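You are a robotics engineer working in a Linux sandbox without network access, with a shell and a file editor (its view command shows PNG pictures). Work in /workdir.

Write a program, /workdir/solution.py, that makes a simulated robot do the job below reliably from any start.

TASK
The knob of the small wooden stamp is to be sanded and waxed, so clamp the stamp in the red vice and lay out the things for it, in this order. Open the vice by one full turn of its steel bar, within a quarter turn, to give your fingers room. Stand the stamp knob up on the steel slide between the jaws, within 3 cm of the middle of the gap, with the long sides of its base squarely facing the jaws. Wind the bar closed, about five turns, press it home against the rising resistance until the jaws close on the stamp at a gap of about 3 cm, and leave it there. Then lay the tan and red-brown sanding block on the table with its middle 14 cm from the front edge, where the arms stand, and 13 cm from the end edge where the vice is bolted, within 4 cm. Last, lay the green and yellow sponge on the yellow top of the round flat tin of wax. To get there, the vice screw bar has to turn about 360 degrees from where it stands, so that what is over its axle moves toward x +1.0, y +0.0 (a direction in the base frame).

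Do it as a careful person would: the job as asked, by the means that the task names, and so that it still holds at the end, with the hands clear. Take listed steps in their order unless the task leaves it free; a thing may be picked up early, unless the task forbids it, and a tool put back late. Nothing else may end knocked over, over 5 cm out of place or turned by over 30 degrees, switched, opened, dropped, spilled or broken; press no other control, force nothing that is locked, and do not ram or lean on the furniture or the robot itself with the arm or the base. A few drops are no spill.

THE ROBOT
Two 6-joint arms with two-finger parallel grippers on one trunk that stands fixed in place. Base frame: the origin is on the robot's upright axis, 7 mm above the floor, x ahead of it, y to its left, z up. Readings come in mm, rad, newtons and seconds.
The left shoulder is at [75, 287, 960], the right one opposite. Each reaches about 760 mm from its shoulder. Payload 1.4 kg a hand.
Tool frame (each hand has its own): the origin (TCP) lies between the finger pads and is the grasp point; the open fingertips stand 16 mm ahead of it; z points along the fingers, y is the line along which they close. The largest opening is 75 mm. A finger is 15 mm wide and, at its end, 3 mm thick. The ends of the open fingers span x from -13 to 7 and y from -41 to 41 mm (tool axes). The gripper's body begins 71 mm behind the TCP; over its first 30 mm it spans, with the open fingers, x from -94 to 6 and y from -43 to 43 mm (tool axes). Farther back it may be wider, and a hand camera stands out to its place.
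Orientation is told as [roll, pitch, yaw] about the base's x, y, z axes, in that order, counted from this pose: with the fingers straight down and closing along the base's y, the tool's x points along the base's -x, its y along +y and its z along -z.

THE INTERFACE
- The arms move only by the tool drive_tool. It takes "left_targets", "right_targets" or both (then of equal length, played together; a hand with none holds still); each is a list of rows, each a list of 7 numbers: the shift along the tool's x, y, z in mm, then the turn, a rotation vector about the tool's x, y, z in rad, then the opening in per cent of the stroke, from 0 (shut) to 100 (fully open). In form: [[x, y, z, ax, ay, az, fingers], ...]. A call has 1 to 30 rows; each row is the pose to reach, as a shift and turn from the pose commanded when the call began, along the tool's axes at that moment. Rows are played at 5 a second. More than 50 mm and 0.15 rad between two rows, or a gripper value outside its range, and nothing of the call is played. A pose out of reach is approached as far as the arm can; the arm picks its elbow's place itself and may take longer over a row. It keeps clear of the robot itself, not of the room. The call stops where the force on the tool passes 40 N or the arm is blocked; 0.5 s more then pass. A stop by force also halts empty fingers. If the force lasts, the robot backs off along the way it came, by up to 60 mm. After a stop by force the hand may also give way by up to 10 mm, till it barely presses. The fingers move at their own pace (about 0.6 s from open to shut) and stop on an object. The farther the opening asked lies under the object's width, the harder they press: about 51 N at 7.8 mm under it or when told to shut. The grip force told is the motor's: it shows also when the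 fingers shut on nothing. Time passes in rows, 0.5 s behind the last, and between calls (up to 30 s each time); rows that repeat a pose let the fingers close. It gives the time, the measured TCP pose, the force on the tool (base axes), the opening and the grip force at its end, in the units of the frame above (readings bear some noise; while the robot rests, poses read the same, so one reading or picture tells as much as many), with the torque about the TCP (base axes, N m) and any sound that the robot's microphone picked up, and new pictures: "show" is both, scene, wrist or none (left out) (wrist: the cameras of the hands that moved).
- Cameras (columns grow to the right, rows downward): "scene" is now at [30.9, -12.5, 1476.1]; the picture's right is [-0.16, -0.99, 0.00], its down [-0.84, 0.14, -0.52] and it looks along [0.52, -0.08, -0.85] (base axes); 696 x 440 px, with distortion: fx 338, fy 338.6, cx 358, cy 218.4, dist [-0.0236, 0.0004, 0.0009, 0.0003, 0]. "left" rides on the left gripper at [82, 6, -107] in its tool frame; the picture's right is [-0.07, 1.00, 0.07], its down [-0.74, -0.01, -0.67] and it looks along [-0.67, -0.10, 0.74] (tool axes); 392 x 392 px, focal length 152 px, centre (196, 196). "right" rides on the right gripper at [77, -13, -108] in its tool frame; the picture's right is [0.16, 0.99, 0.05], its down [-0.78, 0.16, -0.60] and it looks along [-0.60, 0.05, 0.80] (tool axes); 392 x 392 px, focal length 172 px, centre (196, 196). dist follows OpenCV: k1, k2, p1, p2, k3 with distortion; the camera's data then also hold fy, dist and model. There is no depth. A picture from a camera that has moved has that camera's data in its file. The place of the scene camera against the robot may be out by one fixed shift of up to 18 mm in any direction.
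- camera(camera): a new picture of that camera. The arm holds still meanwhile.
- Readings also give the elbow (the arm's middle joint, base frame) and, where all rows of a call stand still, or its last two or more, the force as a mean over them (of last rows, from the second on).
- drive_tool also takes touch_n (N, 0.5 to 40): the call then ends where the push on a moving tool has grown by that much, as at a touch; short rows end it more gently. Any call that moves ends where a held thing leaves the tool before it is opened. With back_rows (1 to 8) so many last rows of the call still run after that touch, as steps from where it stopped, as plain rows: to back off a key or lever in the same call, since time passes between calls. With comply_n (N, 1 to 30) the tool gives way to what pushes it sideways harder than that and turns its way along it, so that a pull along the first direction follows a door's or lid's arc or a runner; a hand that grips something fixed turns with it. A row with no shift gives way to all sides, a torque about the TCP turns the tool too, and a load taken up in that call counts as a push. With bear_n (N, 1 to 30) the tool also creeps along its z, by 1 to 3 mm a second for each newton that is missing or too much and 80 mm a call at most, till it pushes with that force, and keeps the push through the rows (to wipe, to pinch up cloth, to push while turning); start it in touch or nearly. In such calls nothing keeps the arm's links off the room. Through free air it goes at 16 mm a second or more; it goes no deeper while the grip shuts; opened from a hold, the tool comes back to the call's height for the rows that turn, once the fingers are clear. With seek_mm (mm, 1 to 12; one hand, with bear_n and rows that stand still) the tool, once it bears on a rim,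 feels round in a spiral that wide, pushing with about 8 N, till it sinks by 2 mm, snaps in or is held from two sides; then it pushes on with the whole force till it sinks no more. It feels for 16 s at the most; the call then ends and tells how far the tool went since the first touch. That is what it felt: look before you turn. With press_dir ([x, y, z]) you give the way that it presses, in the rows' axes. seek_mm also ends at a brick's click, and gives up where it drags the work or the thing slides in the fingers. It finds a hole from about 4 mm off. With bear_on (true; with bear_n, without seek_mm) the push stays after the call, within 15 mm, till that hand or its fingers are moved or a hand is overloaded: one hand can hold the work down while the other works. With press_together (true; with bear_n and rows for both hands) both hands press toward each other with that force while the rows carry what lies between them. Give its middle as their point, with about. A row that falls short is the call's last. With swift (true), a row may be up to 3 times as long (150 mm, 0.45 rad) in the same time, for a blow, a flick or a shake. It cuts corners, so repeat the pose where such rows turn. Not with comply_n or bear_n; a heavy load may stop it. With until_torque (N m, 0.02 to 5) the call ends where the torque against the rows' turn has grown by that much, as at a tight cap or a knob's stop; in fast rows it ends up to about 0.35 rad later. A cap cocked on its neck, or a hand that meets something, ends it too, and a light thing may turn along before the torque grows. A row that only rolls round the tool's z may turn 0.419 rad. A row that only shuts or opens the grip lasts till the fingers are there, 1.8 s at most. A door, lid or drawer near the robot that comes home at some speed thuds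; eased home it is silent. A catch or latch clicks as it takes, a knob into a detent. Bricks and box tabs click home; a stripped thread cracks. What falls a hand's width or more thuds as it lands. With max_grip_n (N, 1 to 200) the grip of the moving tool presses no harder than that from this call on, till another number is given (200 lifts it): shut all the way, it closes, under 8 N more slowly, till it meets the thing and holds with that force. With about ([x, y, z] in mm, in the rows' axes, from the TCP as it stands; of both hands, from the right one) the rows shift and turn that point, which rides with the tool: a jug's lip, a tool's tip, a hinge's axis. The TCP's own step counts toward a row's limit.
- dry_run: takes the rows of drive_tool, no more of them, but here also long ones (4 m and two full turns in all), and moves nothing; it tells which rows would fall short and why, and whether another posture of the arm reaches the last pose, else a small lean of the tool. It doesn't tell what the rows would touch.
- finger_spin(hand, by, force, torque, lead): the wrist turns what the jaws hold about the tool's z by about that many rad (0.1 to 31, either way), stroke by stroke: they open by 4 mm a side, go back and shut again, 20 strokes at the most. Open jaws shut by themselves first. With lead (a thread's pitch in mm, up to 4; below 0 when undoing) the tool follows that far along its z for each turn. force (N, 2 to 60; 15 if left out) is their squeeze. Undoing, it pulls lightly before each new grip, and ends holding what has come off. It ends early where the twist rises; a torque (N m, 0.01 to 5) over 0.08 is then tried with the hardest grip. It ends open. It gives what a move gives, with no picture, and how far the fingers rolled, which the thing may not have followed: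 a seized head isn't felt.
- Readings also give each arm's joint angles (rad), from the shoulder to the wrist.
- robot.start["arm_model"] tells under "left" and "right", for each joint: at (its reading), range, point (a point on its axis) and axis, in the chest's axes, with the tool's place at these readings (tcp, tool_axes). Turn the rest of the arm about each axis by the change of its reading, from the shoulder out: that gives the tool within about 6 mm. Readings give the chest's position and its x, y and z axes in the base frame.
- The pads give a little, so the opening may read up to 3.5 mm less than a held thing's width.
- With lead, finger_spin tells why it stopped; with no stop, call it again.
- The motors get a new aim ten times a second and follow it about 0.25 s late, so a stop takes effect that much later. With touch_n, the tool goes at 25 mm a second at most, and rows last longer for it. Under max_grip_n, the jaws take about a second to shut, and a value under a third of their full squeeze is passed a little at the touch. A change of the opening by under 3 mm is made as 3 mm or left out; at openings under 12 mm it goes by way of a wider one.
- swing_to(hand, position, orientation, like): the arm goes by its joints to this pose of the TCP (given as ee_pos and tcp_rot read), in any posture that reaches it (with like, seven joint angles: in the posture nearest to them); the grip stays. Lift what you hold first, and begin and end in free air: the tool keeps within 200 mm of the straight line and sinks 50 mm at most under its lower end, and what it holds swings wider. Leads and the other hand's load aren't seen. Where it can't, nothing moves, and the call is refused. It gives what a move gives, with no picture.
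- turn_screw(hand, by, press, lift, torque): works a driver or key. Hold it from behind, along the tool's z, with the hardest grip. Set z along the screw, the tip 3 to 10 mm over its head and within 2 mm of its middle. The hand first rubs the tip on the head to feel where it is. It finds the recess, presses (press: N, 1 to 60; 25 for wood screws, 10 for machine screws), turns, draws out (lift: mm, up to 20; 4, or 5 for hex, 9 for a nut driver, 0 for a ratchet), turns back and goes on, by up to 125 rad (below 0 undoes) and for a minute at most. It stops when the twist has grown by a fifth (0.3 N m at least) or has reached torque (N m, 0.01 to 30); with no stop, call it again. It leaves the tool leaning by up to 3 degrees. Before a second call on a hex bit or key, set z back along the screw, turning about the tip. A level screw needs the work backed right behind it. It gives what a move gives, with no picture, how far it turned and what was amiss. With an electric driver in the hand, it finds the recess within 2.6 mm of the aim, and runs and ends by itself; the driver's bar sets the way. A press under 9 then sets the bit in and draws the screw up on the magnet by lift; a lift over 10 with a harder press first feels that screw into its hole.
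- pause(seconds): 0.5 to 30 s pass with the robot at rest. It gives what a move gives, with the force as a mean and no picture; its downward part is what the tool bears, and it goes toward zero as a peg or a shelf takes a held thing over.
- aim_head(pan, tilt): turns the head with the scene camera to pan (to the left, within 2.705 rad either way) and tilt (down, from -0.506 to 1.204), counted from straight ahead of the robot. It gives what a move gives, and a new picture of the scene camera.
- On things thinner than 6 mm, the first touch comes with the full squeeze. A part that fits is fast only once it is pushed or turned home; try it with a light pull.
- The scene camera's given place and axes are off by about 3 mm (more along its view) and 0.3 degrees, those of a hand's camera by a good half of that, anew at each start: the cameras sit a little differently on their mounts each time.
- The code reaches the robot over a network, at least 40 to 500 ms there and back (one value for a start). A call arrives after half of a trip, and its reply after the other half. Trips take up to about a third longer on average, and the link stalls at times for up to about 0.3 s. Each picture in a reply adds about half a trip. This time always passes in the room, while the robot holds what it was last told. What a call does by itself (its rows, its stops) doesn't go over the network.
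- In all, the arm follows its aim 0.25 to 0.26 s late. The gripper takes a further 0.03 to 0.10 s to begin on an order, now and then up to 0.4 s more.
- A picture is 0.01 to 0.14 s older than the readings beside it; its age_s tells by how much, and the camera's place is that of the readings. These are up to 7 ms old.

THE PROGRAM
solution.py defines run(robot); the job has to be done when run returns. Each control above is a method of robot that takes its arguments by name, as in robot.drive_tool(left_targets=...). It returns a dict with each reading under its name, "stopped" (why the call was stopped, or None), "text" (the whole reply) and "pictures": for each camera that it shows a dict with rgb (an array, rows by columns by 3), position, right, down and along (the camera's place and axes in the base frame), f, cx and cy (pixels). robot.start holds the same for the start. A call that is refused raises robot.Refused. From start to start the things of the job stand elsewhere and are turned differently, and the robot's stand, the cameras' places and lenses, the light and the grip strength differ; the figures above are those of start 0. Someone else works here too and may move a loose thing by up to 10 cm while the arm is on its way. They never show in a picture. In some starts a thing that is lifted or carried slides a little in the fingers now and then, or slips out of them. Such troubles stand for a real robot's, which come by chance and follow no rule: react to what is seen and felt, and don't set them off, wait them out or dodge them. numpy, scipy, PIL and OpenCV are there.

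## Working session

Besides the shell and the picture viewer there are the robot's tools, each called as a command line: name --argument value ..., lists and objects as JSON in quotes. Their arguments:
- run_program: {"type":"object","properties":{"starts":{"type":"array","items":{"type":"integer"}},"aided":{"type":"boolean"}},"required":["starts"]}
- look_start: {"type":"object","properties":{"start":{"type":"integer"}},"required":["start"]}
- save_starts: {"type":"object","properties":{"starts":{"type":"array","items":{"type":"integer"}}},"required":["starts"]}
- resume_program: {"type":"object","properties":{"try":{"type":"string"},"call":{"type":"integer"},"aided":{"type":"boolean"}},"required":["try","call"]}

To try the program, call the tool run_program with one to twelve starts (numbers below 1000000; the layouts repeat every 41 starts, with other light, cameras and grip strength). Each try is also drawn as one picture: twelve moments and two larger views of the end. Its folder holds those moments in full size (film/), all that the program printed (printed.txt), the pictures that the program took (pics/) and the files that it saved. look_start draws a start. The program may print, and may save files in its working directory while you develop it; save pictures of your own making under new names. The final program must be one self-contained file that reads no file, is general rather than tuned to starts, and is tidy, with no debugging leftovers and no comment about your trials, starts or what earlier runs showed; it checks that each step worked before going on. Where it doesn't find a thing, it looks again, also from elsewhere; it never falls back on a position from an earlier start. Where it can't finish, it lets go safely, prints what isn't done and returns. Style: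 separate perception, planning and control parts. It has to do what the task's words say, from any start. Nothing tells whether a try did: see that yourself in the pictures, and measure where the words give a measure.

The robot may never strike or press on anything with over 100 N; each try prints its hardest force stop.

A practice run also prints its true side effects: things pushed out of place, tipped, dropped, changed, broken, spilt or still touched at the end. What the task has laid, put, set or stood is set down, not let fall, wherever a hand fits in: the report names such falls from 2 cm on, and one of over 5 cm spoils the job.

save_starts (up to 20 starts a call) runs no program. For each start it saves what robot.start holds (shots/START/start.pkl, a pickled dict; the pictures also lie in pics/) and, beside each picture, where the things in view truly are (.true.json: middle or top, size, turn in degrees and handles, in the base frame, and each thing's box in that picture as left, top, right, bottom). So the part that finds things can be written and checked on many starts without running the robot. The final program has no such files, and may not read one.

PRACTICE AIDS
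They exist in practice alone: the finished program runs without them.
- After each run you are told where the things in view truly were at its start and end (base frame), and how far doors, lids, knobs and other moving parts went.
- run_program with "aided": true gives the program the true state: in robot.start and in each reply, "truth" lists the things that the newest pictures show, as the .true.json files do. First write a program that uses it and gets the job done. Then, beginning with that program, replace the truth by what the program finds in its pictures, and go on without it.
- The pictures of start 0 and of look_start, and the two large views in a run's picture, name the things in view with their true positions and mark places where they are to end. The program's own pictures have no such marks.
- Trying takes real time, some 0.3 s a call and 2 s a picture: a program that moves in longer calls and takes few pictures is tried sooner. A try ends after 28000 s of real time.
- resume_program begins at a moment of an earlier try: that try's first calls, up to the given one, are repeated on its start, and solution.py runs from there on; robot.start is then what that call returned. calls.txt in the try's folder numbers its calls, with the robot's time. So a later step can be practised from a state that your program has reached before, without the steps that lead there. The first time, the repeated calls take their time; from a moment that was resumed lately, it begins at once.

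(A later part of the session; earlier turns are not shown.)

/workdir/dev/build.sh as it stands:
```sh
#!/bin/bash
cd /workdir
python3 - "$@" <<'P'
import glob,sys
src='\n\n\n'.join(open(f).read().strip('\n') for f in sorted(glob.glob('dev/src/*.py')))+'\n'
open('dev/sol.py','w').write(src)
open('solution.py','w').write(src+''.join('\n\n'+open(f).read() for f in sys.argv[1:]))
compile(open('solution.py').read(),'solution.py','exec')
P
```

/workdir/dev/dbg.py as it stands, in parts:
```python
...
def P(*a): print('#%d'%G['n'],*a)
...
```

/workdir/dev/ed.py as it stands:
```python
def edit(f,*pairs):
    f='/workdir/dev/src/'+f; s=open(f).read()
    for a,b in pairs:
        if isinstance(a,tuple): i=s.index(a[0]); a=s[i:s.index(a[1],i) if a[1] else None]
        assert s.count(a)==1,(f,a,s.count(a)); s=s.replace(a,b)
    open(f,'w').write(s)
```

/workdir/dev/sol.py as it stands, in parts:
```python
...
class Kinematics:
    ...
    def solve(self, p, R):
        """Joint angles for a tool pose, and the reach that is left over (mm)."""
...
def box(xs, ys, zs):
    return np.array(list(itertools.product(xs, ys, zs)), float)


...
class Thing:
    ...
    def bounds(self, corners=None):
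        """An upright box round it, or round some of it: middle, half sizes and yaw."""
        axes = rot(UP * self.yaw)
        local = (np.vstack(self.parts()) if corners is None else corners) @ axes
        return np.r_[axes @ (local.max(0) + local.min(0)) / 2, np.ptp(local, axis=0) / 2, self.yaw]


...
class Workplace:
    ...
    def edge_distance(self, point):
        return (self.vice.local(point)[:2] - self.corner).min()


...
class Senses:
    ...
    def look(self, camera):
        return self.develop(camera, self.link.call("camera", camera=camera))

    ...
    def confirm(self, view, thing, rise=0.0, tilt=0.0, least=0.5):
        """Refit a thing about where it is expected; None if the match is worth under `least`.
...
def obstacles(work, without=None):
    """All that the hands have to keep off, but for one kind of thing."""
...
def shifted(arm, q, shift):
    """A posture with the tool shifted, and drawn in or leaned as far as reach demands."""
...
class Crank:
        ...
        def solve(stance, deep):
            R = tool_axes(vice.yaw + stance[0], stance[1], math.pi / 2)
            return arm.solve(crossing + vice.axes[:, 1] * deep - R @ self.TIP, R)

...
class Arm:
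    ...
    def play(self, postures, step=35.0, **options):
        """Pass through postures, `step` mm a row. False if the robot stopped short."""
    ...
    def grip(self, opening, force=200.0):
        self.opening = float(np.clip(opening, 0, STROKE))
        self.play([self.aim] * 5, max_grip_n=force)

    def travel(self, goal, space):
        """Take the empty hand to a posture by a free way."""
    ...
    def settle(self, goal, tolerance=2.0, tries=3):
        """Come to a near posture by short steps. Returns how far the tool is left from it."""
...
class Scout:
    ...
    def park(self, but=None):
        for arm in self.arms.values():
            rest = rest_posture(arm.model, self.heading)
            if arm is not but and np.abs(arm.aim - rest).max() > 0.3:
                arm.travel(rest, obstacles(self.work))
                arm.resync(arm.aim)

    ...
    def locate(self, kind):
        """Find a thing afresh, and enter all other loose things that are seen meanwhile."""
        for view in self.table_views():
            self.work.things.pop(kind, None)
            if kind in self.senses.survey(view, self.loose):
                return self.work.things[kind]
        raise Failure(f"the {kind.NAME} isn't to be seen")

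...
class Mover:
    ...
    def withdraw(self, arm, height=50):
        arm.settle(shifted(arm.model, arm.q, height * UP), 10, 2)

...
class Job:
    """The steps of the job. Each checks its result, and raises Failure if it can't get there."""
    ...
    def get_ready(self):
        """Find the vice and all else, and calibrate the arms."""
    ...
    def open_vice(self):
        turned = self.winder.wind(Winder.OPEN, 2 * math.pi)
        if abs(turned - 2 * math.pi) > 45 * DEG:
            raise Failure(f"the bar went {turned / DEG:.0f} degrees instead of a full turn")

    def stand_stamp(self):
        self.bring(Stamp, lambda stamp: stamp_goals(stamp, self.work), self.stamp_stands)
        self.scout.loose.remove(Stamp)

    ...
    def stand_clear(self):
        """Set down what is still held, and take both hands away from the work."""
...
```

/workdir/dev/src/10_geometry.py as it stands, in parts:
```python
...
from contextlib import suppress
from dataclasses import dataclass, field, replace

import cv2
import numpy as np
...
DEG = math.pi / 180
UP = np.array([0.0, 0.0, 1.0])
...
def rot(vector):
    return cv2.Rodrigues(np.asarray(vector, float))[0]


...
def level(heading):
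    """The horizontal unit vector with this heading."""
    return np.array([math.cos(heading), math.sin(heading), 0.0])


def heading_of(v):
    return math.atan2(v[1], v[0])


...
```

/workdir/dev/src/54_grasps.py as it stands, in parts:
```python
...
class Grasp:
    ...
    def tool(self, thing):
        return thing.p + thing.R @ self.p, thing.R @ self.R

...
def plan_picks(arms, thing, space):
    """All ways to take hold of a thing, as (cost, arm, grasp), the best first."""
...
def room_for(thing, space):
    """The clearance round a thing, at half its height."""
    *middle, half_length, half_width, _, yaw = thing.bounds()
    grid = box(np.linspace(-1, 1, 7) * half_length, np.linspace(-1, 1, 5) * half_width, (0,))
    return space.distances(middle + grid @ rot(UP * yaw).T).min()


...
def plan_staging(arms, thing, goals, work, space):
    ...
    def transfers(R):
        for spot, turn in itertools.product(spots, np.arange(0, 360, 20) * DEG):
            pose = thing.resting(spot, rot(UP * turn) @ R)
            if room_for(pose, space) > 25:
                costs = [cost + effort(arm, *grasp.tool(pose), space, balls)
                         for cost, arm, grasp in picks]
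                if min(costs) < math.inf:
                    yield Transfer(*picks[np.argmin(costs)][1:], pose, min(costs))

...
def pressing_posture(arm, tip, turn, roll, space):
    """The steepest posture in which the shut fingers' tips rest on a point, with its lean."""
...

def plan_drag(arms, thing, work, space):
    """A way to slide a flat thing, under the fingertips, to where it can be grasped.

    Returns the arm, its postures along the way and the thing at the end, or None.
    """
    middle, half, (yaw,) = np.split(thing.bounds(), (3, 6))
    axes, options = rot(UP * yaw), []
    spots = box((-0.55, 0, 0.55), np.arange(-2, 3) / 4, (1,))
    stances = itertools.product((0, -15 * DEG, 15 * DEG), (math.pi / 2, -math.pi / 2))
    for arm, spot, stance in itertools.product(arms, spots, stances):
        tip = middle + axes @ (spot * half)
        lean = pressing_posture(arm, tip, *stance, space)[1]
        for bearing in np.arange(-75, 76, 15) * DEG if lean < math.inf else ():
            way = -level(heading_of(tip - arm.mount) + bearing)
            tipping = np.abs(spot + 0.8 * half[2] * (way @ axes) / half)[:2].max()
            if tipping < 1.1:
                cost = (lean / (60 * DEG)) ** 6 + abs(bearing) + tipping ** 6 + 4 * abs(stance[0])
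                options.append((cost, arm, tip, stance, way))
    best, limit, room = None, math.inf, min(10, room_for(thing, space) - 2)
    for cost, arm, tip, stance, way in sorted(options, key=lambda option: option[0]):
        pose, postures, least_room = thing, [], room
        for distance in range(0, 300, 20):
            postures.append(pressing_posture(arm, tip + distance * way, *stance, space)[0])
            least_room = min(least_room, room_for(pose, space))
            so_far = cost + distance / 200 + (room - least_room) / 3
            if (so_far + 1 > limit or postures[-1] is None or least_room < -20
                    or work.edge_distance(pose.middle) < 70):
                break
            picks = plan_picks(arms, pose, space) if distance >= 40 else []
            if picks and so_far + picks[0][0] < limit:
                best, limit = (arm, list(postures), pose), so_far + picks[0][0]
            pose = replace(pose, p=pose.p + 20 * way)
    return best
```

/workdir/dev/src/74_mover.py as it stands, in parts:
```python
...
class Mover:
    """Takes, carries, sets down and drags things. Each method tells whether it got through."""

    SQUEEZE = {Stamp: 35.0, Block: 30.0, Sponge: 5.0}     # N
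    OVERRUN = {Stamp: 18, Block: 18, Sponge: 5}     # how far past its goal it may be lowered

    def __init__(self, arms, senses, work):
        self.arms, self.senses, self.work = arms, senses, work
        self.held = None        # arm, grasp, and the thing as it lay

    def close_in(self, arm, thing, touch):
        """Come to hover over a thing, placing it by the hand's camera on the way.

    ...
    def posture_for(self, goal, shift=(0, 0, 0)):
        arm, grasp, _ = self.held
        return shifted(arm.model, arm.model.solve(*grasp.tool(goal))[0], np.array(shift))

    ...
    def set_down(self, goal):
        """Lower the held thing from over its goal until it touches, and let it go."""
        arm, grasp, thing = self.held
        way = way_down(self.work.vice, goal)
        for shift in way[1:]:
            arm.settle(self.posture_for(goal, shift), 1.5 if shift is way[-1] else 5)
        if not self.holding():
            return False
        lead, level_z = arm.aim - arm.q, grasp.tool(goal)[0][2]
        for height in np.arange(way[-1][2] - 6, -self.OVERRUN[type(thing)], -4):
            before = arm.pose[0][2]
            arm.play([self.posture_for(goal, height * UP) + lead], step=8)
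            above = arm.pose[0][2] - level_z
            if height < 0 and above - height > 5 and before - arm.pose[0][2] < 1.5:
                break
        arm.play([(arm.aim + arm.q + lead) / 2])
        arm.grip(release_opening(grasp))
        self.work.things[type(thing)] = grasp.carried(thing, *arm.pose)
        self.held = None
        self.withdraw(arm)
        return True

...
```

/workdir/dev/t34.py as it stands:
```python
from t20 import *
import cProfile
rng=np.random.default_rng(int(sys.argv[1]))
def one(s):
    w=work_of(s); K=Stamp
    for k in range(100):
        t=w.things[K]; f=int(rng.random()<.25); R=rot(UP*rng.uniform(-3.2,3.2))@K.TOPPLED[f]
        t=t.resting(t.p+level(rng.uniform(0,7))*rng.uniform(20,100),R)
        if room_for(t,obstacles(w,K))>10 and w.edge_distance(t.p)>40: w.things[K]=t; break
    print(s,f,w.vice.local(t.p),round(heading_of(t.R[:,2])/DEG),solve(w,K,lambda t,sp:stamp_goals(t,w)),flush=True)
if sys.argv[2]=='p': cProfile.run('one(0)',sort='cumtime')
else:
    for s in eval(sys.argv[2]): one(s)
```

```bash
cd /workdir && cat > /tmp/e.py <<'E'
import sys; sys.path.insert(0,'/workdir/dev')
from ed import edit
edit('10_geometry.py',('from dataclasses import dataclass, field, replace\n','from dataclasses import dataclass, field, replace\nfrom functools import lru_cache\n'))
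edit('54_grasps.py',
('room_for(pose, space) > 25:','room_for(pose, space) > 0.9 * pose.bounds()[5]:'),
(('def plan_drag',None),'''def plan_drag(arms, thing, work, space):
    """A way to slide a flat thing, under the fingertips, to where it can be grasped.

    Returns the arm, its postures along the way and the thing at the end, or None.
    """
    @lru_cache(None)
    def slid(heading, distance):
        """The thing after such a slide, the room round it, and the cost of grasping it."""
        pose = replace(thing, p=thing.p + distance * level(heading))
        picks = plan_picks(arms, pose, space) if distance >= 40 else []
        return pose, room_for(pose, space), picks[0][0] if picks else math.inf

    middle, half, (yaw,) = np.split(thing.bounds(), (3, 6))
    axes, options = rot(UP * yaw), []
    spots = box((-0.55, 0, 0.55), np.arange(-2, 3) / 4, (1,))
    stances = itertools.product((0, -15 * DEG, 15 * DEG), (math.pi / 2, -math.pi / 2))
    for arm, spot, stance in itertools.product(arms, spots, stances):
        tip = middle + axes @ (spot * half)
        lean = pressing_posture(arm, tip, *stance, space)[1]
        for bearing in np.arange(-75, 76, 15) * DEG if lean < math.inf else ():
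            heading = heading_of(arm.mount - middle) + bearing
            tipping = np.abs(spot + 0.8 * half[2] * (level(heading) @ axes) / half)[:2].max()
            if tipping < 1.1:
                cost = (lean / (60 * DEG)) ** 6 + abs(bearing) + tipping ** 6 + 4 * abs(stance[0])
                options.append((cost, arm, tip, stance, heading))
    best, limit, first_room = None, math.inf, min(10, room_for(thing, space) - 2)
    for cost, arm, tip, stance, heading in sorted(options, key=lambda option: option[0]):
        postures, least_room = [], first_room
        for distance in range(0, 300, 20):
            pose, room, pick_cost = slid(heading, distance)
            postures.append(pressing_posture(arm, tip + pose.p - thing.p, *stance, space)[0])
            least_room = min(least_room, room)
            so_far = cost + distance / 200 + (first_room - least_room) / 3
            if (so_far + 1 > limit or postures[-1] is None or least_room < -20
                    or work.edge_distance(pose.middle) < 70):
                break
            if so_far + pick_cost < limit:
                best, limit = (arm, list(postures), pose), so_far + pick_cost
    return best
'''))
edit('74_mover.py',
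(('        lead, level_z = arm.aim','        arm.play([(arm.aim + arm.q'),'''        lead, goal_z, overrun = arm.aim - arm.q, grasp.tool(goal)[0][2], self.OVERRUN[type(thing)]
        for height in np.arange(way[-1][2] - 6, -overrun - 16, -4):
            before = arm.pose[0][2]
            arm.play([self.posture_for(goal, height * UP) + lead], step=8)
            above = arm.pose[0][2] - goal_z
            touches = height < 0 and above - height > 5 and before - arm.pose[0][2] < 1.5
            if touches or above < -overrun:
                break
'''),
('OVERRUN = {Stamp: 18, Block: 18, Sponge: 5}     # how far','OVERRUN = {Stamp: 8, Block: 8, Sponge: 0}       # how far'))
E
python3 /tmp/e.py && dev/build.sh
(timeout 280 python3 dev/t34.py 3 'range(0,20)' > /tmp/a1.txt & timeout 280 python3 dev/t34.py 4 'range(20,41)' > /tmp/a2.txt & wait); cat /tmp/a1.txt /tmp/a2.txt; cat dev/dbg.py
```

```text
0 1 [-225.  126.   29.] -25 stage(l) stage(r) R2.1 7s
1 0 [-160.  137.   16.] 128 stage(l) R4.7 9s
2 1 [-127.  185.   30.] 174 stage(r) R2.0 8s
3 0 [-233.  156.   15.] -59 R5.2
4 1 [-179.  128.   31.] 76 stage(r) stage(l) R0.9 2s
5 0 [-196.  149.   15.] 68 stage(l) L2.3 8s
6 0 [-173.   49.   15.] -45 stage(r) stage(r) R1.8 11s
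7 1 [-109.  172.   30.] -112 stage(r) R3.8 9s
8 1 [-270.  161.   29.] -75 R7.3
9 0 [-105.   60.   15.] 159 stage(l) R3.7 11s
10 0 [-54. 241.  15.] -134 stage(r) R2.1 11s
11 0 [-246.   91.   15.] -64 stage(l) L2.2 7s
12 0 [-209.  135.   16.] 125 stage(l) R4.8 9s
13 0 [-188.  105.   15.] 169 stage(l) R4.2 11s
14 0 [-166.  105.   15.] 139 R4.0
15 0 [-168.  197.   14.] -76 R6.1
16 0 [-223.  164.   16.] 37 stage(l) stage(l) R4.7 14s
17 0 [-170.   91.   15.] -126 stage(r) R3.7 10s
18 0 [-194.  104.   15.] 146 stage(l) R5.9 10s
19 0 [-200.  167.   16.] -67 stage(l) stage(r) R4.2 14s
20 0 [-184.  211.   15.] -86 stage(r) R0.7
21 0 [-129.  164.   15.] 16 drag(l 60 0) stage(l) stage(r) R4.8 14s
22 0 [-240.   34.   15.] -92 stage(r) R5.3 10s
23 0 [-194.   67.   14.] 169 stage(l) R3.1 8s
24 0 [-141.  297.   16.] 9 stage(l) stage(r) R3.9 8s
25 0 [-147.   90.   15.] 149 stage(l) R5.0 6s
26 0 [-142.   93.   15.] -133 stage(l) R1.9 7s
27 0 [-150.  173.   15.] -76 stage(l) stage(l) R5.7 10s
28 0 [-183.   94.   15.] -86 stage(r) R5.8 6s
29 1 [-232.  129.   29.] -78 R7.6
30 0 [-220.   53.   15.] -55 stage(r) R1.7 6s
31 0 [-70. 180.  15.] 128 stage(r) R0.9 5s
32 1 [-92.  70.  30.] 106 stage(l) R3.9 9s
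33 0 [-121.  199.   14.] -31 stage(l) R3.0
34 1 [-140.   39.   30.] 65 drag(r 40 0) stage(l) R2.2 10s
35 0 [-121.  111.   15.] 94 stage(l) R3.4 9s
36 0 [-148.   81.   15.] -164 stage(l) R6.4 10s
37 0 [-91. 215.  15.] 75 stage(r) R0.8 5s
38 0 [-148.  142.   15.] 28 stage(l) stage(r) R4.0 12s
39 0 [-135.   84.   15.] -179 stage(r) R0.8 5s
40 1 [-110.  262.   30.] 156 stage(l) R2.9 6s
import pickle,time,copy
np.set_printoptions(suppress=True,precision=1,linewidth=200)
LOG=[]; G={'T':{},'n':0}
NAMES={Stamp:'grade stamp',Block:'sanding block',Sponge:'scouring sponge',Tin:'tin of table wax'}
def P(*a): print('#%d'%G['n'],*a)
def after(C,name):
    def deco(h):
        f=getattr(C,name) if C else globals()[name]
        def w(*a,**k):
            r=f(*a,**k)
            try: h(r,*a,**k)
            except Exception as e: print('DBGERR',name,repr(e))
            return r
        if C: setattr(C,name,w)
        else: globals()[name]=w
    return deco
@after(Link,'call')
def _(r,s,c,**k):
    G['n']+=1; G['T'].update({x['name']:x for x in r.get('truth',[])})
    if c=='drive_tool' and (r['stopped'] or 'as far as the arm can' in r['text']): P('STOP',r['stopped'],[l[:150] for l in r['text'].split('\n') if 'as far as' in l])
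    snd=[l for l in r['text'].split('\n') if 'sound' in l or 'heard' in l]
    if snd: P(snd)
def tv(t):
    if t is None: return None
    v=G['job'].work.vice; T=G['T'].get(NAMES[type(t)]) if 'truth' in G['job'].link.reply else None
    o='%s y%.0f t%.0f'%(v.local(t.p).round().astype(int),wrap(t.yaw-v.yaw,np.pi)/DEG,t.tilt/DEG)
    if T: o+=' err%s'%(t.middle-T['centre']).round().astype(int)+(' %.0f t%.0f'%(wrap(t.yaw/DEG-T['yaw'],180),T['tilt']) if 'yaw' in T else '')
    return o
@after(None,'fit_thing')
def _(r,*a,**k): G['q']='q%.2f m%d'%(r[1].quality,r[1].matched)
@after(Senses,'develop')
def _(r,s,cam,rep):
    w=s.work; rep={**rep,'pictures':{cam:rep['pictures'][cam]}}
    LOG.append((G['n'],cam,rep,w.vice and dict(vars(w.vice)),{k.__name__:copy.deepcopy(vars(t)) for k,t in w.things.items()}))
@after(Senses,'find')
def _(r,s,v,K):
    if not r: P('find',K.NAME,None)
@after(Scout,'locate')
def _(r,s,K): P('loc',K.NAME,tv(r))
@after(Senses,'gone')
def _(r,*a):
    if r: P('GONE')
@after(Mover,'put_back')
def _(r,*a): P('PUTBACK',r)
@after(Senses,'confirm')
def _(r,s,v,t,*a,**k): P(' conf',t.NAME,G['q'],tv(r))
@after(Senses,'see_held')
def _(r,s,v,t,tool): P(' held',G['q'],tv(r),r and ((r.middle-t.middle)@tool[1],rotvec(r.R@t.R.T)@tool[1]/DEG))
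@after(None,'find_bar')
def _(r,*a): G['bar']=r
@after(Winder,'see_turn')
def _(r,s,sense,e):
    now=G['T'].get('vice screw bar',{}).get('now'); n=G.get('nf',0); G['nf']=len(s.forces)
    if abs(e-r)>.1 or max(s.forces[n:])>5 or r<.2: print('[%.0f%+.0f c%.1f F%.0f%s]'%(r/DEG,(e-r)/DEG,G['bar'][1],max(s.forces[n:]),'' if now is None else ' %.0f%+.0f'%(now,wrap((s.vice.bar+sense*r)/DEG-now,180))),end='')
@after(Winder,'wind')
def _(r,s,*a): print(); P('wound %.0f gap %.1f'%(r/DEG,s.vice.gap),'Fmed %.1f'%np.median(s.forces),np.array(s.forces[-6:]))
@after(Mover,'take')
def _(r,s,tr,t): P('TAKE',t.NAME,tr.arm.side,'cost %.1f'%tr.cost,r,'width',s.arms[tr.arm.side].width,'of %.0f'%tr.grasp.width)
@after(Mover,'set_down')
def _(r,s,g): P('SET',g.NAME,r,tv(s.work.things[type(g)]),'off',s.work.things[type(g)].p-g.p)
@after(Mover,'drag')
def _(r,s,m,p,e,t): P('DRAG',m.side,r,'%.0f mm %.0f'%(norm(e.p-t.p),wrap(e.yaw-t.yaw)/DEG),tv(e))
@after(Arm,'settle')
def _(r,s,g,tol=2,n=4):
    if r>tol+1.5: P(' settle %.1f/%.1f'%(r,tol),s.pose[0]-s.model.pose(g)[0])
@after(Job,'__init__')
def _(r,s,robot): G['job']=s
@after(Job,'get_ready')
def _(r,s):
    v=s.work.vice; T=G['T'].get('vice screw bar'); P('ready n%d scale %.3f gap %.1f bar %.0f'%(len(s.senses.calibration.records),v.scale,v.gap,v.bar/DEG),s.work.corner,T and v.hub-T['centre'])
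@after(Matcher,'match')
def _(r,s,t,reach=0):
    if not reach: G['q']+=' w%.2f'%r[0]
TR=open('trace.txt','w')
import sys
@after(Arm,'play')
def _(r,s,ps,step=35,**k):
    f=sys._getframe(2); who=[]
    while f and len(who)<3:
        if f.f_code.co_name!='w': who.append(f.f_code.co_name)
        f=f.f_back
    v=G['job'].work.vice
    if v: print('#%d'%G['n'],s.side[0],'<'.join(who),(s.pose[0]-v.origin)@v.axes,'aim',(s.model.pose(s.aim)[0]-s.pose[0])@v.axes,'dq',((s.aim-s.q)*1000).round().astype(int),'w',s.width,'F',s.push()@v.axes,'sp %.0f'%s.model.solve(*s.pose)[1],file=TR,flush=True)
_run=run
def run(robot):
    try: _run(robot)
    finally:
        j=G['job']; P('cpu %.0f'%time.process_time()); pickle.dump(dict(log=LOG,x=j.senses.calibration.x,corner=j.work.corner,clutter=j.work.clutter),open('log.pkl','wb'))
```

```bash
cd /workdir && cat dev/e10.py; cat > dev/e11.py <<'E'
def _run(robot):
    job=Job(robot); job.get_ready(); job.open_vice()
    st=job.scout.locate(Stamp); _,m,g=plan_picks(job.models,st,obstacles(job.work,Stamp))[0]; arm=job.arms[m.side]
    job.scout.park(but=arm); arm.grip(0)
    rng=np.random.default_rng(int(st.p[0]*1000)%1000)
    d=st.R[:,1]*rng.choice([-1,1]); q=m.solve(*g.tool(st))[0]
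    arm.travel(shifted(m,q,-45*d+60*UP),obstacles(job.work))
    st=job.senses.confirm(job.senses.look(arm.side),st,rise=3) or job.scout.locate(Stamp)
    q=m.solve(*g.tool(st))[0]; arm.travel(shifted(m,q,-45*d+60*UP),obstacles(job.work))
    arm.settle(shifted(m,q,-45*d+5*UP)); arm.play([shifted(m,q,15*d+5*UP)],15); job.mover.withdraw(arm); job.scout.park()
    P('KNOCKED')
    try: job.stand_stamp()
    except Failure as e: P(e)
    job.stand_clear()
E
dev/build.sh dev/dbg.py
```

```text
@after(Arm,'play')
def _(r,s,*a,**k):
    j=G['job']; f=sys._getframe(2); who=[]
    while f: who.append(f.f_code.co_name); f=f.f_back
    if 'set_down' in who and 'stand_stamp' in who:
        v=j.work.vice; T={x['name']:x for x in j.link.robot.camera(camera=s.side)['truth']}; st=T.get('grade stamp')
        if st: print('   S',v.local(np.array(st['centre'])),'foot %.0f'%(st['foot_top_z'][0]-G['T']['vice screw bar']['centre'][2]-15.5*v.scale),'y%.0f t%d'%(wrap(st['yaw']-v.yaw/DEG,180),st['tilt']),file=TR,flush=True)
def _run(robot):
    j=Job(robot); j.get_ready(); j.open_vice(); j.stand_stamp(); j.park()
```

run_program --starts '[160,154]' --aided true

```text
start 160: the program ran to its end; ended at 806 s after 508 calls; force stops 0; side effects: none; picture: runs/023_start160/film.png
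truly, at the start (base frame, mm): vice screw bar middle [228.0, -605.0, 781.0], turned to 3400.0 degrees (shut 0.0, open 200.0); grade stamp middle [366.0, -359.0, 774.0], turned -159.0 degrees; vice jaw middle [282.0, -560.0, 804.0], slid to 53.6 (shut 0.0, open 76.0); sanding block middle [453.0, -415.0, 752.0], turned 175.0 degrees; right front corner of the table top [343.0, -222.0, 738.0], turned -141.0 degrees; scouring sponge middle [475.0, -197.0, 753.0]; tin of table wax middle [421.0, -96.0, 748.0], turned -140.0 degrees
truly, at the end (base frame, mm): vice screw bar middle [249.0, -588.0, 781.0], turned to 1634.4 degrees (shut 0.0, open 200.0); grade stamp middle [315.0, -537.0, 833.0], turned -49.0 degrees; vice jaw middle [304.0, -543.0, 804.0], slid to 25.8 (shut 0.0, open 76.0); sanding block middle [282.0, -283.0, 752.0], turned 145.0 degrees; right front corner of the table top [343.0, -222.0, 738.0], turned -141.0 degrees; scouring sponge middle [418.0, -93.0, 773.0]; tin of table wax middle [421.0, -96.0, 748.0], turned -140.0 degrees
truly, parts that move: vice screw bar turns from 0 (shut) to 200 (open) degrees: 3400 at the start, 1634.4 to 3750.4 on the way, 1634.4 at the end; vice jaw slides from 0 (shut) to 76 (open) mm: 53.6 at the start, 25.8 to 59.1 on the way, 25.8 at the end; sander switch turns from -22 (shut) to 22 (open) degrees: -22 at the start, -22 to -22 on the way, -22 at the end; moisture meter power key slides from 0 (shut) to 1 (open) mm: -0 at the start, -0 to -0 on the way, -0 at the end; sanding disc turns from 0 (shut) to 360 (open) degrees: 0 at the start, 0 to 0 on the way, 0 at the end
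#38 ready n11 scale 0.946 gap 56.7 bar -22 [-372.   -8.] [14.6 -0.2  0.3]

#101 wound 358 gap 62.7 Fmed 2.1 [ 2.5 -0.5  2.9  2.3  2.4  2.8]
#104 loc stamp [-108  148    0] y70 t0 err[13  0 -1] -2 t0
#107  conf stamp q0.82 m56 w0.83 [-108  148    0] y70 t0 err[13  0 -1] -1 t0
#111  conf stamp q0.83 m70 w0.83 [-108  148   -1] y71 t0 err[13  0 -1] -1 t0
#121 TAKE stamp right cost 0.8 True width 27.0 of 28
#124  held q0.85 m91 [  1 -36 149] y0 t9 err[16 -1 -2] -1 t8 (array([ 0.1, -0.9,  2.4]), array([ 1.2,  0.6, -0.1]))
#141 SET stamp True [  5 -47  62] y-0 t8 err[19  2 -1] -0 t0 off [ 3.  -3.8 -2. ]
#144  conf stamp q0.58 m59 w0.24 [  3 -46  62] y8 t3 err[13  1  0] 8 t0
[70+0 c2.3 F10 1634-3]
#430 wound 2125 gap 27.2 Fmed 2.1 [ 2.6  1.7  1.6  4.   7.7 10. ]
#433  conf stamp q0.68 m48 w0.62 [  2 -20  63] y-1 t5 err[10 -1 -1] -2 t2
#436 loc sanding block [ -4 182   0] y45 t0 err[13  0 -1] 0 t0
#439  conf sanding block q0.93 m89 w0.91 [ -1 183  -4] y45 t0 err[16 -1 -4] 0 t0
#444  conf sanding block q0.95 m108 w0.91 [  1 185  -4] y45 t0 err[18 -1 -5] 0 t0
#449 TAKE sanding block right cost 2.1 True width 54.8 of 58
#451  held q0.99 m98 [-223  128   16] y31 t1 err[16 -2 -4] 0 t1 (array([ 3. , -2.6, 18. ]), array([ 0.6,  0.7, -0.3]))
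#454  held q1.00 m95 [-221  131   37] y15 t1 err[15 -2 -5] -0 t2 (array([-0.6,  0.5,  1.1]), array([-0.9, -0.1,  0.3]))
#466 SET sanding block True [-223  132   -8] y15 t0 err[15 -2 -8] -0 t0 off [ 2.2  0.8 -7.3]
#469 loc sanding block [-228  131    0] y15 t0 err[12  1 -1] -0 t0
#470 loc sponge [-167  347    0] y-4 t0 err[12  1 -1]
#471 loc tin [-287  370    0] y48 t0 err[11  1  1] -42 t0
#474  conf sponge q0.96 m87 w0.91 [-165  346   -2] y-4 t0 err[14 -1 -3]
#479  conf sponge q0.92 m108 w0.89 [-165  346   -2] y-4 t0 err[13 -1 -2]
#489 TAKE sponge right cost 2.3 True width 55.0 of 61
#492  held q0.61 m59 [-287  367   61] y27 t1 err[13  0 -3] (array([ 1.1, -1.8, -0.7]), array([ 0.4, -1.1, -1. ]))
#505 SET sponge True [-287  371   23] y25 t0 err[14 -1  2] off [ 0.4  0.4 -0.6]
#508 find tin None
#508 loc sponge [-293  370   24] y25 t0 err[10  2  2]
The job is done.
#508 cpu 79

start 154: the program ran to its end; ended at 763 s after 553 calls; force stops 0; side effects: none; picture: runs/023_start154/film.png
truly, at the start (base frame, mm): vice screw bar middle [378.0, -599.0, 804.0], turned to 3400.0 degrees (shut 0.0, open 200.0); grade stamp middle [390.0, -289.0, 796.0], turned 6.0 degrees; vice jaw middle [423.0, -541.0, 827.0], slid to 55.5 (shut 0.0, open 78.0); sanding block middle [609.0, -299.0, 773.0], turned -99.0 degrees; right front corner of the table top [410.0, -185.0, 759.0], turned -128.0 degrees; scouring sponge middle [433.0, -185.0, 774.0]; tin of table wax middle [471.0, -48.0, 769.0], turned -167.0 degrees
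truly, at the end (base frame, mm): vice screw bar middle [396.0, -576.0, 804.0], turned to 1635.6 degrees (shut 0.0, open 200.0); grade stamp middle [449.0, -509.0, 857.0], turned -39.0 degrees; vice jaw middle [441.0, -519.0, 827.0], slid to 26.7 (shut 0.0, open 78.0); sanding block middle [362.0, -267.0, 773.0], turned -100.0 degrees; right front corner of the table top [410.0, -185.0, 759.0], turned -128.0 degrees; scouring sponge middle [473.0, -49.0, 795.0]; tin of table wax middle [471.0, -48.0, 769.0], turned -167.0 degrees
truly, parts that move: vice screw bar turns from 0 (shut) to 200 (open) degrees: 3400 at the start, 1635.6 to 3751 on the way, 1635.6 at the end; vice jaw slides from 0 (shut) to 78 (open) mm: 55.5 at the start, 26.7 to 61.3 on the way, 26.7 at the end; sander switch turns from -22 (shut) to 22 (open) degrees: -22 at the start, -22 to -22 on the way, -22 at the end; moisture meter power key slides from 0 (shut) to 1 (open) mm: -0 at the start, -0 to -0 on the way, -0 at the end; sanding disc turns from 0 (shut) to 360 (open) degrees: 0 at the start, 0 to 0 on the way, 0 at the end
 of 29
#123  held q0.90 m92 [  0 -34 148] y-2 t8 err[ 4  0 -4] 0 t7 (array([-0. , -0.5,  2.1]), array([0.1, 0.1, 2.4]))
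#137 SET stamp True [  0 -47  59] y-0 t8 err[ 6  5 -4] 1 t0 off [-0.3 -0.6 -4.8]
#140  conf stamp q0.94 m116 w0.35 [  1 -47  61] y-0 t1 err[ 5  0 -2] 1 t0
#274  settle 7.8/4.0 [-1.3 -7.7 -0.2]
#324  settle 5.7/4.0 [-0.9 -5.7 -0.5]
[140+0 c1.7 F7 2071-6]#372  settle 6.4/4.0 [-1.1 -6.3  0.1]
#421  settle 6.9/4.0 [-1.6 -6.7  0.5]
[76+0 c1.6 F12 1636-6]
#433 wound 2125 gap 27.3 Fmed 2.4 [ 0.   1.4  3.6  6.9  9.7 12.1]
#436  conf stamp q0.88 m92 w0.26 [  1 -10  61] y-1 t3 err[ 6  0 -1] 0 t2
#439 loc sanding block [ -5 256   0] y-61 t0 err[ 0 -1  0] 0 t0
#442  conf sanding block q0.94 m91 w0.91 [ -6 259  -3] y-60 t0 err[ 2  2 -3] 1 t0
#446  conf sanding block q0.98 m91 w0.93 [ -5 259  -4] y-60 t0 err[ 2  1 -4] 1 t0
#455 DRAG right True 60 mm 0 [-54 218   0] y-61 t0 err[-6  3  0] 0 t0
#458 loc sanding block [-46 220   0] y-61 t0 err[1 0 0] 0 t0
#461  conf sanding block q0.98 m97 w0.94 [-48 222  -3] y-61 t0 err[ 1  3 -2] -0 t0
#466  conf sanding block q0.99 m116 w0.94 [-47 223  -3] y-61 t0 err[ 2  3 -2] -0 t0
#476 TAKE sanding block right cost 2.5 True width 61.4 of 61
#477 STOP stopped in row 7 (right hand): the held thing left the tool; the commanded pose is now the measured one []
#482 loc sanding block [-127  192    0] y-62 t0 err[ 2 -1  0] 0 t0
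#485  conf sanding block q0.94 m90 w0.93 [-131  194   -3] y-62 t0 err[ 0  3 -2] -0 t0
#490  conf sanding block q0.95 m113 w0.93 [-130  194   -4] y-62 t0 err[ 1  3 -3] -0 t0
#497 TAKE sanding block right cost 2.3 True width 61.4 of 61
#499  held q0.92 m95 [-228  126   39] y-62 t0 err[ 0  1 -4] 0 t1 (array([ 1.3,  0.1, -0.7]), array([-0.3,  0.5, -0.1]))
#511 SET sanding block True [-227  127   -5] y-62 t0 err[ 0  2 -5] -0 t0 off [ 0.2 -0.6 -4.9]
#514 loc sanding block [-225  127    0] y-62 t0 err[2 0 0] -0 t0
#515 loc sponge [-229  241    0] y-17 t0 err[ 1 -1  0]
#516 loc tin [-276  372    0] y43 t0 err[ 0 -1  2] -8 t0
#519  conf sponge q0.95 m90 w0.91 [-229  240   -2] y-18 t0 err[ 1 -2 -2]
#524  conf sponge q0.82 m96 w0.82 [-228  240   -3] y-17 t0 err[ 2 -3 -3]
#534 TAKE sponge right cost 2.5 True width 55.7 of 63
#537  held q0.53 m51 [-281  369   56] y29 t5 err[-3  2 -4] (array([ 5.4, -0.1, -1.6]), array([-0.5, -5.3, -1.1]))
#549 SET sponge True [-277  374   22] y27 t1 err[-1  2  0] off [ 0.1  2.1 -2.3]
#553 find tin None
#553 loc sponge [-275  374   24] y17 t0 err[1 1 3]
The job is done.
#553 cpu 79
```

```bash
cd /workdir && dev/build.sh dev/dbg.py dev/e11.py
```

```text
(no output)
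```

run_program --starts '[130,133,145]' --aided true

```text
start 130: the program ran to its end; ended at 261 s after 131 calls; force stops 0; side effects: grade stamp tipped; picture: runs/024_start130/film.png
truly, at the start (base frame, mm): vice screw bar middle [658.0, -262.0, 876.0], turned to 3400.0 degrees (shut 0.0, open 200.0); grade stamp middle [531.0, -68.0, 868.0], turned -99.0 degrees; vice jaw middle [660.0, -184.0, 902.0], slid to 59.5 (shut 0.0, open 84.0); sanding block middle [695.0, 141.0, 844.0], turned -72.0 degrees; right front corner of the table top [421.0, 113.0, 828.0], turned -91.0 degrees; scouring sponge middle [541.0, 253.0, 845.0]; tin of table wax middle [394.0, 221.0, 839.0], turned 22.0 degrees; moisture meter middle [638.0, 358.0, 842.0], turned -31.0 degrees
truly, at the end (base frame, mm): vice screw bar middle [658.0, -268.0, 876.0], turned to 3755.1 degrees (shut 0.0, open 200.0); grade stamp middle [578.0, -77.0, 853.0], turned -100.0 degrees; vice jaw middle [660.0, -190.0, 902.0], slid to 65.7 (shut 0.0, open 84.0); sanding block middle [695.0, 141.0, 844.0], turned -72.0 degrees; right front corner of the table top [421.0, 113.0, 828.0], turned -91.0 degrees; scouring sponge middle [541.0, 253.0, 845.0]; tin of table wax middle [394.0, 221.0, 839.0], turned 22.0 degrees
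truly, parts that move: vice screw bar turns from 0 (shut) to 200 (open) degrees: 3400 at the start, 3400 to 3755.1 on the way, 3755.1 at the end; vice jaw slides from 0 (shut) to 84 (open) mm: 59.5 at the start, 59.5 to 65.7 on the way, 65.7 at the end; sander switch turns from -22 (shut) to 22 (open) degrees: -22 at the start, -22 to -22 on the way, -22 at the end; moisture meter power key slides from 0 (shut) to 2 (open) mm: -0 at the start, -0 to -0 on the way, -0 at the end
#34 ready n11 scale 1.055 gap 56.5 bar -18 [-370.   -6.] [-13.   -2.1   0.4]

#97 wound 360 gap 62.5 Fmed 1.8 [ 3.1 -0.5  0.1  1.8  2.1  2.2]
#100 loc stamp [-125   52    0] y84 t0 err[-13  -2  -1] 2 t0
#103  conf stamp q0.88 m86 w0.78 [-126   52    0] y82 t0 err[-15  -2   0] -1 t0
#113 KNOCKED
#114 loc stamp [-86  46   0] y80 t0 err[-19   0  14] -1 t76
#117  conf stamp q0.28 m26 w0.15 None
#117 TAKE stamp right cost 6.5 False width 61.9 of 32
#120 find stamp None
#121 find stamp None
#123 find stamp None
#127 find stamp None
#129 find stamp None
#129 the stamp isn't to be seen
#131 cpu 48

start 133: the program ran to its end; ended at 365 s after 220 calls; force stops 0; side effects: none; picture: runs/024_start133/film.png
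truly, at the start (base frame, mm): vice screw bar middle [629.0, -258.0, 786.0], turned to 3400.0 degrees (shut 0.0, open 200.0); grade stamp middle [515.0, 67.0, 778.0], turned -163.0 degrees; vice jaw middle [632.0, -186.0, 809.0], slid to 54.2 (shut 0.0, open 77.0); sanding block middle [671.0, 87.0, 756.0], turned 78.0 degrees; right front corner of the table top [418.0, 87.0, 742.0], turned -92.0 degrees; scouring sponge middle [500.0, 196.0, 757.0]; tin of table wax middle [383.0, 134.0, 752.0], turned -77.0 degrees
truly, at the end (base frame, mm): vice screw bar middle [629.0, -263.0, 786.0], turned to 3753.5 degrees (shut 0.0, open 200.0); grade stamp middle [633.0, -181.0, 838.0], turned 2.0 degrees; vice jaw middle [631.0, -192.0, 809.0], slid to 59.8 (shut 0.0, open 77.0); sanding block middle [671.0, 87.0, 756.0], turned 78.0 degrees; right front corner of the table top [418.0, 87.0, 742.0], turned -92.0 degrees; scouring sponge middle [500.0, 196.0, 757.0]; tin of table wax middle [383.0, 134.0, 752.0], turned -77.0 degrees
truly, parts that move: vice screw bar turns from 0 (shut) to 200 (open) degrees: 3400 at the start, 3400 to 3753.5 on the way, 3753.5 at the end; vice jaw slides from 0 (shut) to 77 (open) mm: 54.2 at the start, 54.2 to 59.8 on the way, 59.8 at the end; sander switch turns from -22 (shut) to 22 (open) degrees: -22 at the start, -22 to -22 on the way, -22 at the end; moisture meter power key slides from 0 (shut) to 1 (open) mm: -0 at the start, -0 to -0 on the way, -0 at the end; sanding disc turns from 0 (shut) to 360 (open) degrees: 0 at the start, 0 to 0 on the way, 0 at the end
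#35 ready n11 scale 0.954 gap 56.8 bar -20 [-372.   -8.] [10.1 -1.8  2.4]

#98 wound 359 gap 62.8 Fmed 2.1 [ 2.2 -0.5  0.9  1.9  2.7  2.1]
#101 loc stamp [-135  205    0] y20 t0 err[ 9 -3  2] 0 t0
#104  conf stamp q0.95 m70 w0.84 [-134  206    0] y17 t0 err[ 9 -2  2] -3 t0
#116 KNOCKED
#117 loc stamp [-129  190   15] y20 t90 err[ 9 -3  2] 0 t90
#120  conf stamp q0.93 m81 w0.47 [-130  192   18] y19 t90 err[ 8 -1  5] -1 t90
#124  conf stamp q0.73 m87 w0.41 [-132  189   19] y18 t90 err[ 6 -4  6] -1 t90
#134 TAKE stamp left cost 2.8 True width 27.4 of 29
#137  held q0.16 m22 [-320   97   50] y38 t89 err[ 8 -3  5] -0 t90 (array([-0.2,  0.5,  0.3]), array([ 0.6, -1.3,  1.9]))
#150 SET stamp True [-320   91   17] y40 t89 err[ 8 -4  5] -0 t90 off [ 2.2 -3.8  2.1]
#153 loc stamp [-320   91   15] y41 t90 err[ 9 -4  2] 1 t90
#156  conf stamp q0.96 m73 w0.65 [-324   96   16] y40 t90 err[5 1 3] 0 t90
#161  conf stamp q0.92 m89 w0.71 [-324   96   16] y40 t90 err[5 1 4] 0 t90
#168 TAKE stamp right cost 1.3 True width 27.1 of 29
#170  held q0.65 m66 [-160   65   41] y-56 t1 err[12  0  2] 1 t1 (array([ 0.6,  1.4, -1.4]), array([-1.8,  0.3,  0.1]))
#181 SET stamp True [-153   68    2] y-58 t2 err[14  3  4] 2 t0 off [3.9 2.  1.4]
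#184 loc stamp [-157   60    0] y-57 t0 err[11 -3  2] 3 t0
#187  conf stamp q0.85 m84 w0.71 [-157   62   -1] y-59 t0 err[11 -1  1] 1 t0
#191  conf stamp q0.71 m89 w0.72 [-157   62    0] y-60 t0 err[11 -2  2] 0 t0
#199 TAKE stamp right cost 2.1 True width 27.1 of 29
#201  held q0.73 m74 [ -7 -33 154] y-1 t10 err[10  6  6] 0 t9 (array([-3.2, -0.3,  2.9]), array([0.4, 1.5, 0.5]))
#215 SET stamp True [  5 -46  74] y0 t8 err[13  5 12] -4 t2 off [4.4 0.7 9.4]
#218  conf stamp q0.76 m89 w0.49 [  0 -49  61] y4 t2 err[10 -1  0] -0 t2
#220 cpu 59

start 145: the program ran to its end; ended at 377 s after 190 calls; force stops 0; side effects: none; picture: runs/024_start145/film.png
truly, at the start (base frame, mm): vice screw bar middle [706.0, -147.0, 854.0], turned to 3400.0 degrees (shut 0.0, open 200.0); grade stamp middle [544.0, 9.0, 846.0], turned -158.0 degrees; vice jaw middle [704.0, -70.0, 879.0], slid to 58.5 (shut 0.0, open 83.0); sanding block middle [661.0, 232.0, 822.0], turned -141.0 degrees; right front corner of the table top [455.0, 210.0, 807.0], turned -89.0 degrees; scouring sponge middle [497.0, 275.0, 824.0]; tin of table wax middle [382.0, 262.0, 818.0], turned -116.0 degrees; moisture meter middle [698.0, 450.0, 820.0], turned -26.0 degrees
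truly, at the end (base frame, mm): vice screw bar middle [706.0, -153.0, 854.0], turned to 3753.0 degrees (shut 0.0, open 200.0); grade stamp middle [694.0, -64.0, 910.0], turned -174.0 degrees; vice jaw middle [705.0, -76.0, 879.0], slid to 64.6 (shut 0.0, open 83.0); sanding block middle [661.0, 232.0, 822.0], turned -141.0 degrees; right front corner of the table top [455.0, 210.0, 807.0], turned -89.0 degrees; scouring sponge middle [497.0, 275.0, 824.0]; tin of table wax middle [382.0, 262.0, 818.0], turned -116.0 degrees
truly, parts that move: vice screw bar turns from 0 (shut) to 200 (open) degrees: 3400 at the start, 3400 to 3753 on the way, 3753 at the end; vice jaw slides from 0 (shut) to 83 (open) mm: 58.5 at the start, 58.5 to 64.6 on the way, 64.6 at the end; sander switch turns from -22 (shut) to 22 (open) degrees: -22 at the start, -22 to -22 on the way, -22 at the end; moisture meter power key slides from 0 (shut) to 2 (open) mm: -0 at the start, -0 to -0 on the way, -0 at the end
#34 ready n11 scale 1.029 gap 56.7 bar -18 [-372.   -6.] [-0.2 -0.1 -1.7]

#95 wound 359 gap 62.6 Fmed 2.0 [ 2.  -0.1  1.8  2.5  2.5  2.1]
#98 loc stamp [-155   25    0] y19 t0 err[-2 -2 -2] -1 t0
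#102  conf stamp q0.58 m74 w0.85 [-154   26    0] y20 t0 err[-1 -1 -2] -1 t0
#115 KNOCKED
#116 loc stamp [-161   40   15] y20 t90 err[-2 -2 -2] -0 t90
#119  conf stamp q0.98 m83 w0.87 [-164   40   15] y20 t90 err[-5 -2 -3] -0 t90
#124  conf stamp q0.97 m91 w0.84 [-165   39   14] y20 t90 err[-5 -3 -3] -0 t90
#129 TAKE stamp left cost 1.7 True width 29.9 of 31
#131  held q0.56 m19 [-307  118   34] y-40 t1 err[-5  3 -2] 0 t3 (array([-0. , -1.3, -1.2]), array([1.3, 0.9, 0.8]))
#142 SET stamp True [-302  114    1] y-42 t0 err[-7  4 -1] 0 t0 off [ 1.7 -1.3  1.1]
#146 loc stamp [-297  109    0] y-42 t0 err[-1 -2 -2] 0 t0
#149  conf stamp q0.93 m109 w0.88 [-300  109    4] y-42 t0 err[-4 -2  1] 0 t0
#153  conf stamp q0.84 m122 w0.87 [-299  107    2] y-42 t0 err[-3 -4  0] 1 t0
#163 TAKE stamp right cost 5.2 True width 29.5 of 31
#168  held q0.57 m70 [  7 -26 147] y-4 t13 err[ 3  3 -4] -3 t12 (array([-1. ,  0. ,  3.2]), array([ 2.7, -1.4,  3.1]))
#176  settle 8.4/1.5 [1.6 0.  8.2]
#185 SET stamp True [ -6 -45  63] y1 t9 err[ 1  8 -2] -4 t1 off [-0.8  1.3 -2.1]
#188  conf stamp q0.90 m112 w0.66 [ -9 -49  64] y4 t1 err[ 1 -1  0] -0 t1
#190 cpu 51
```

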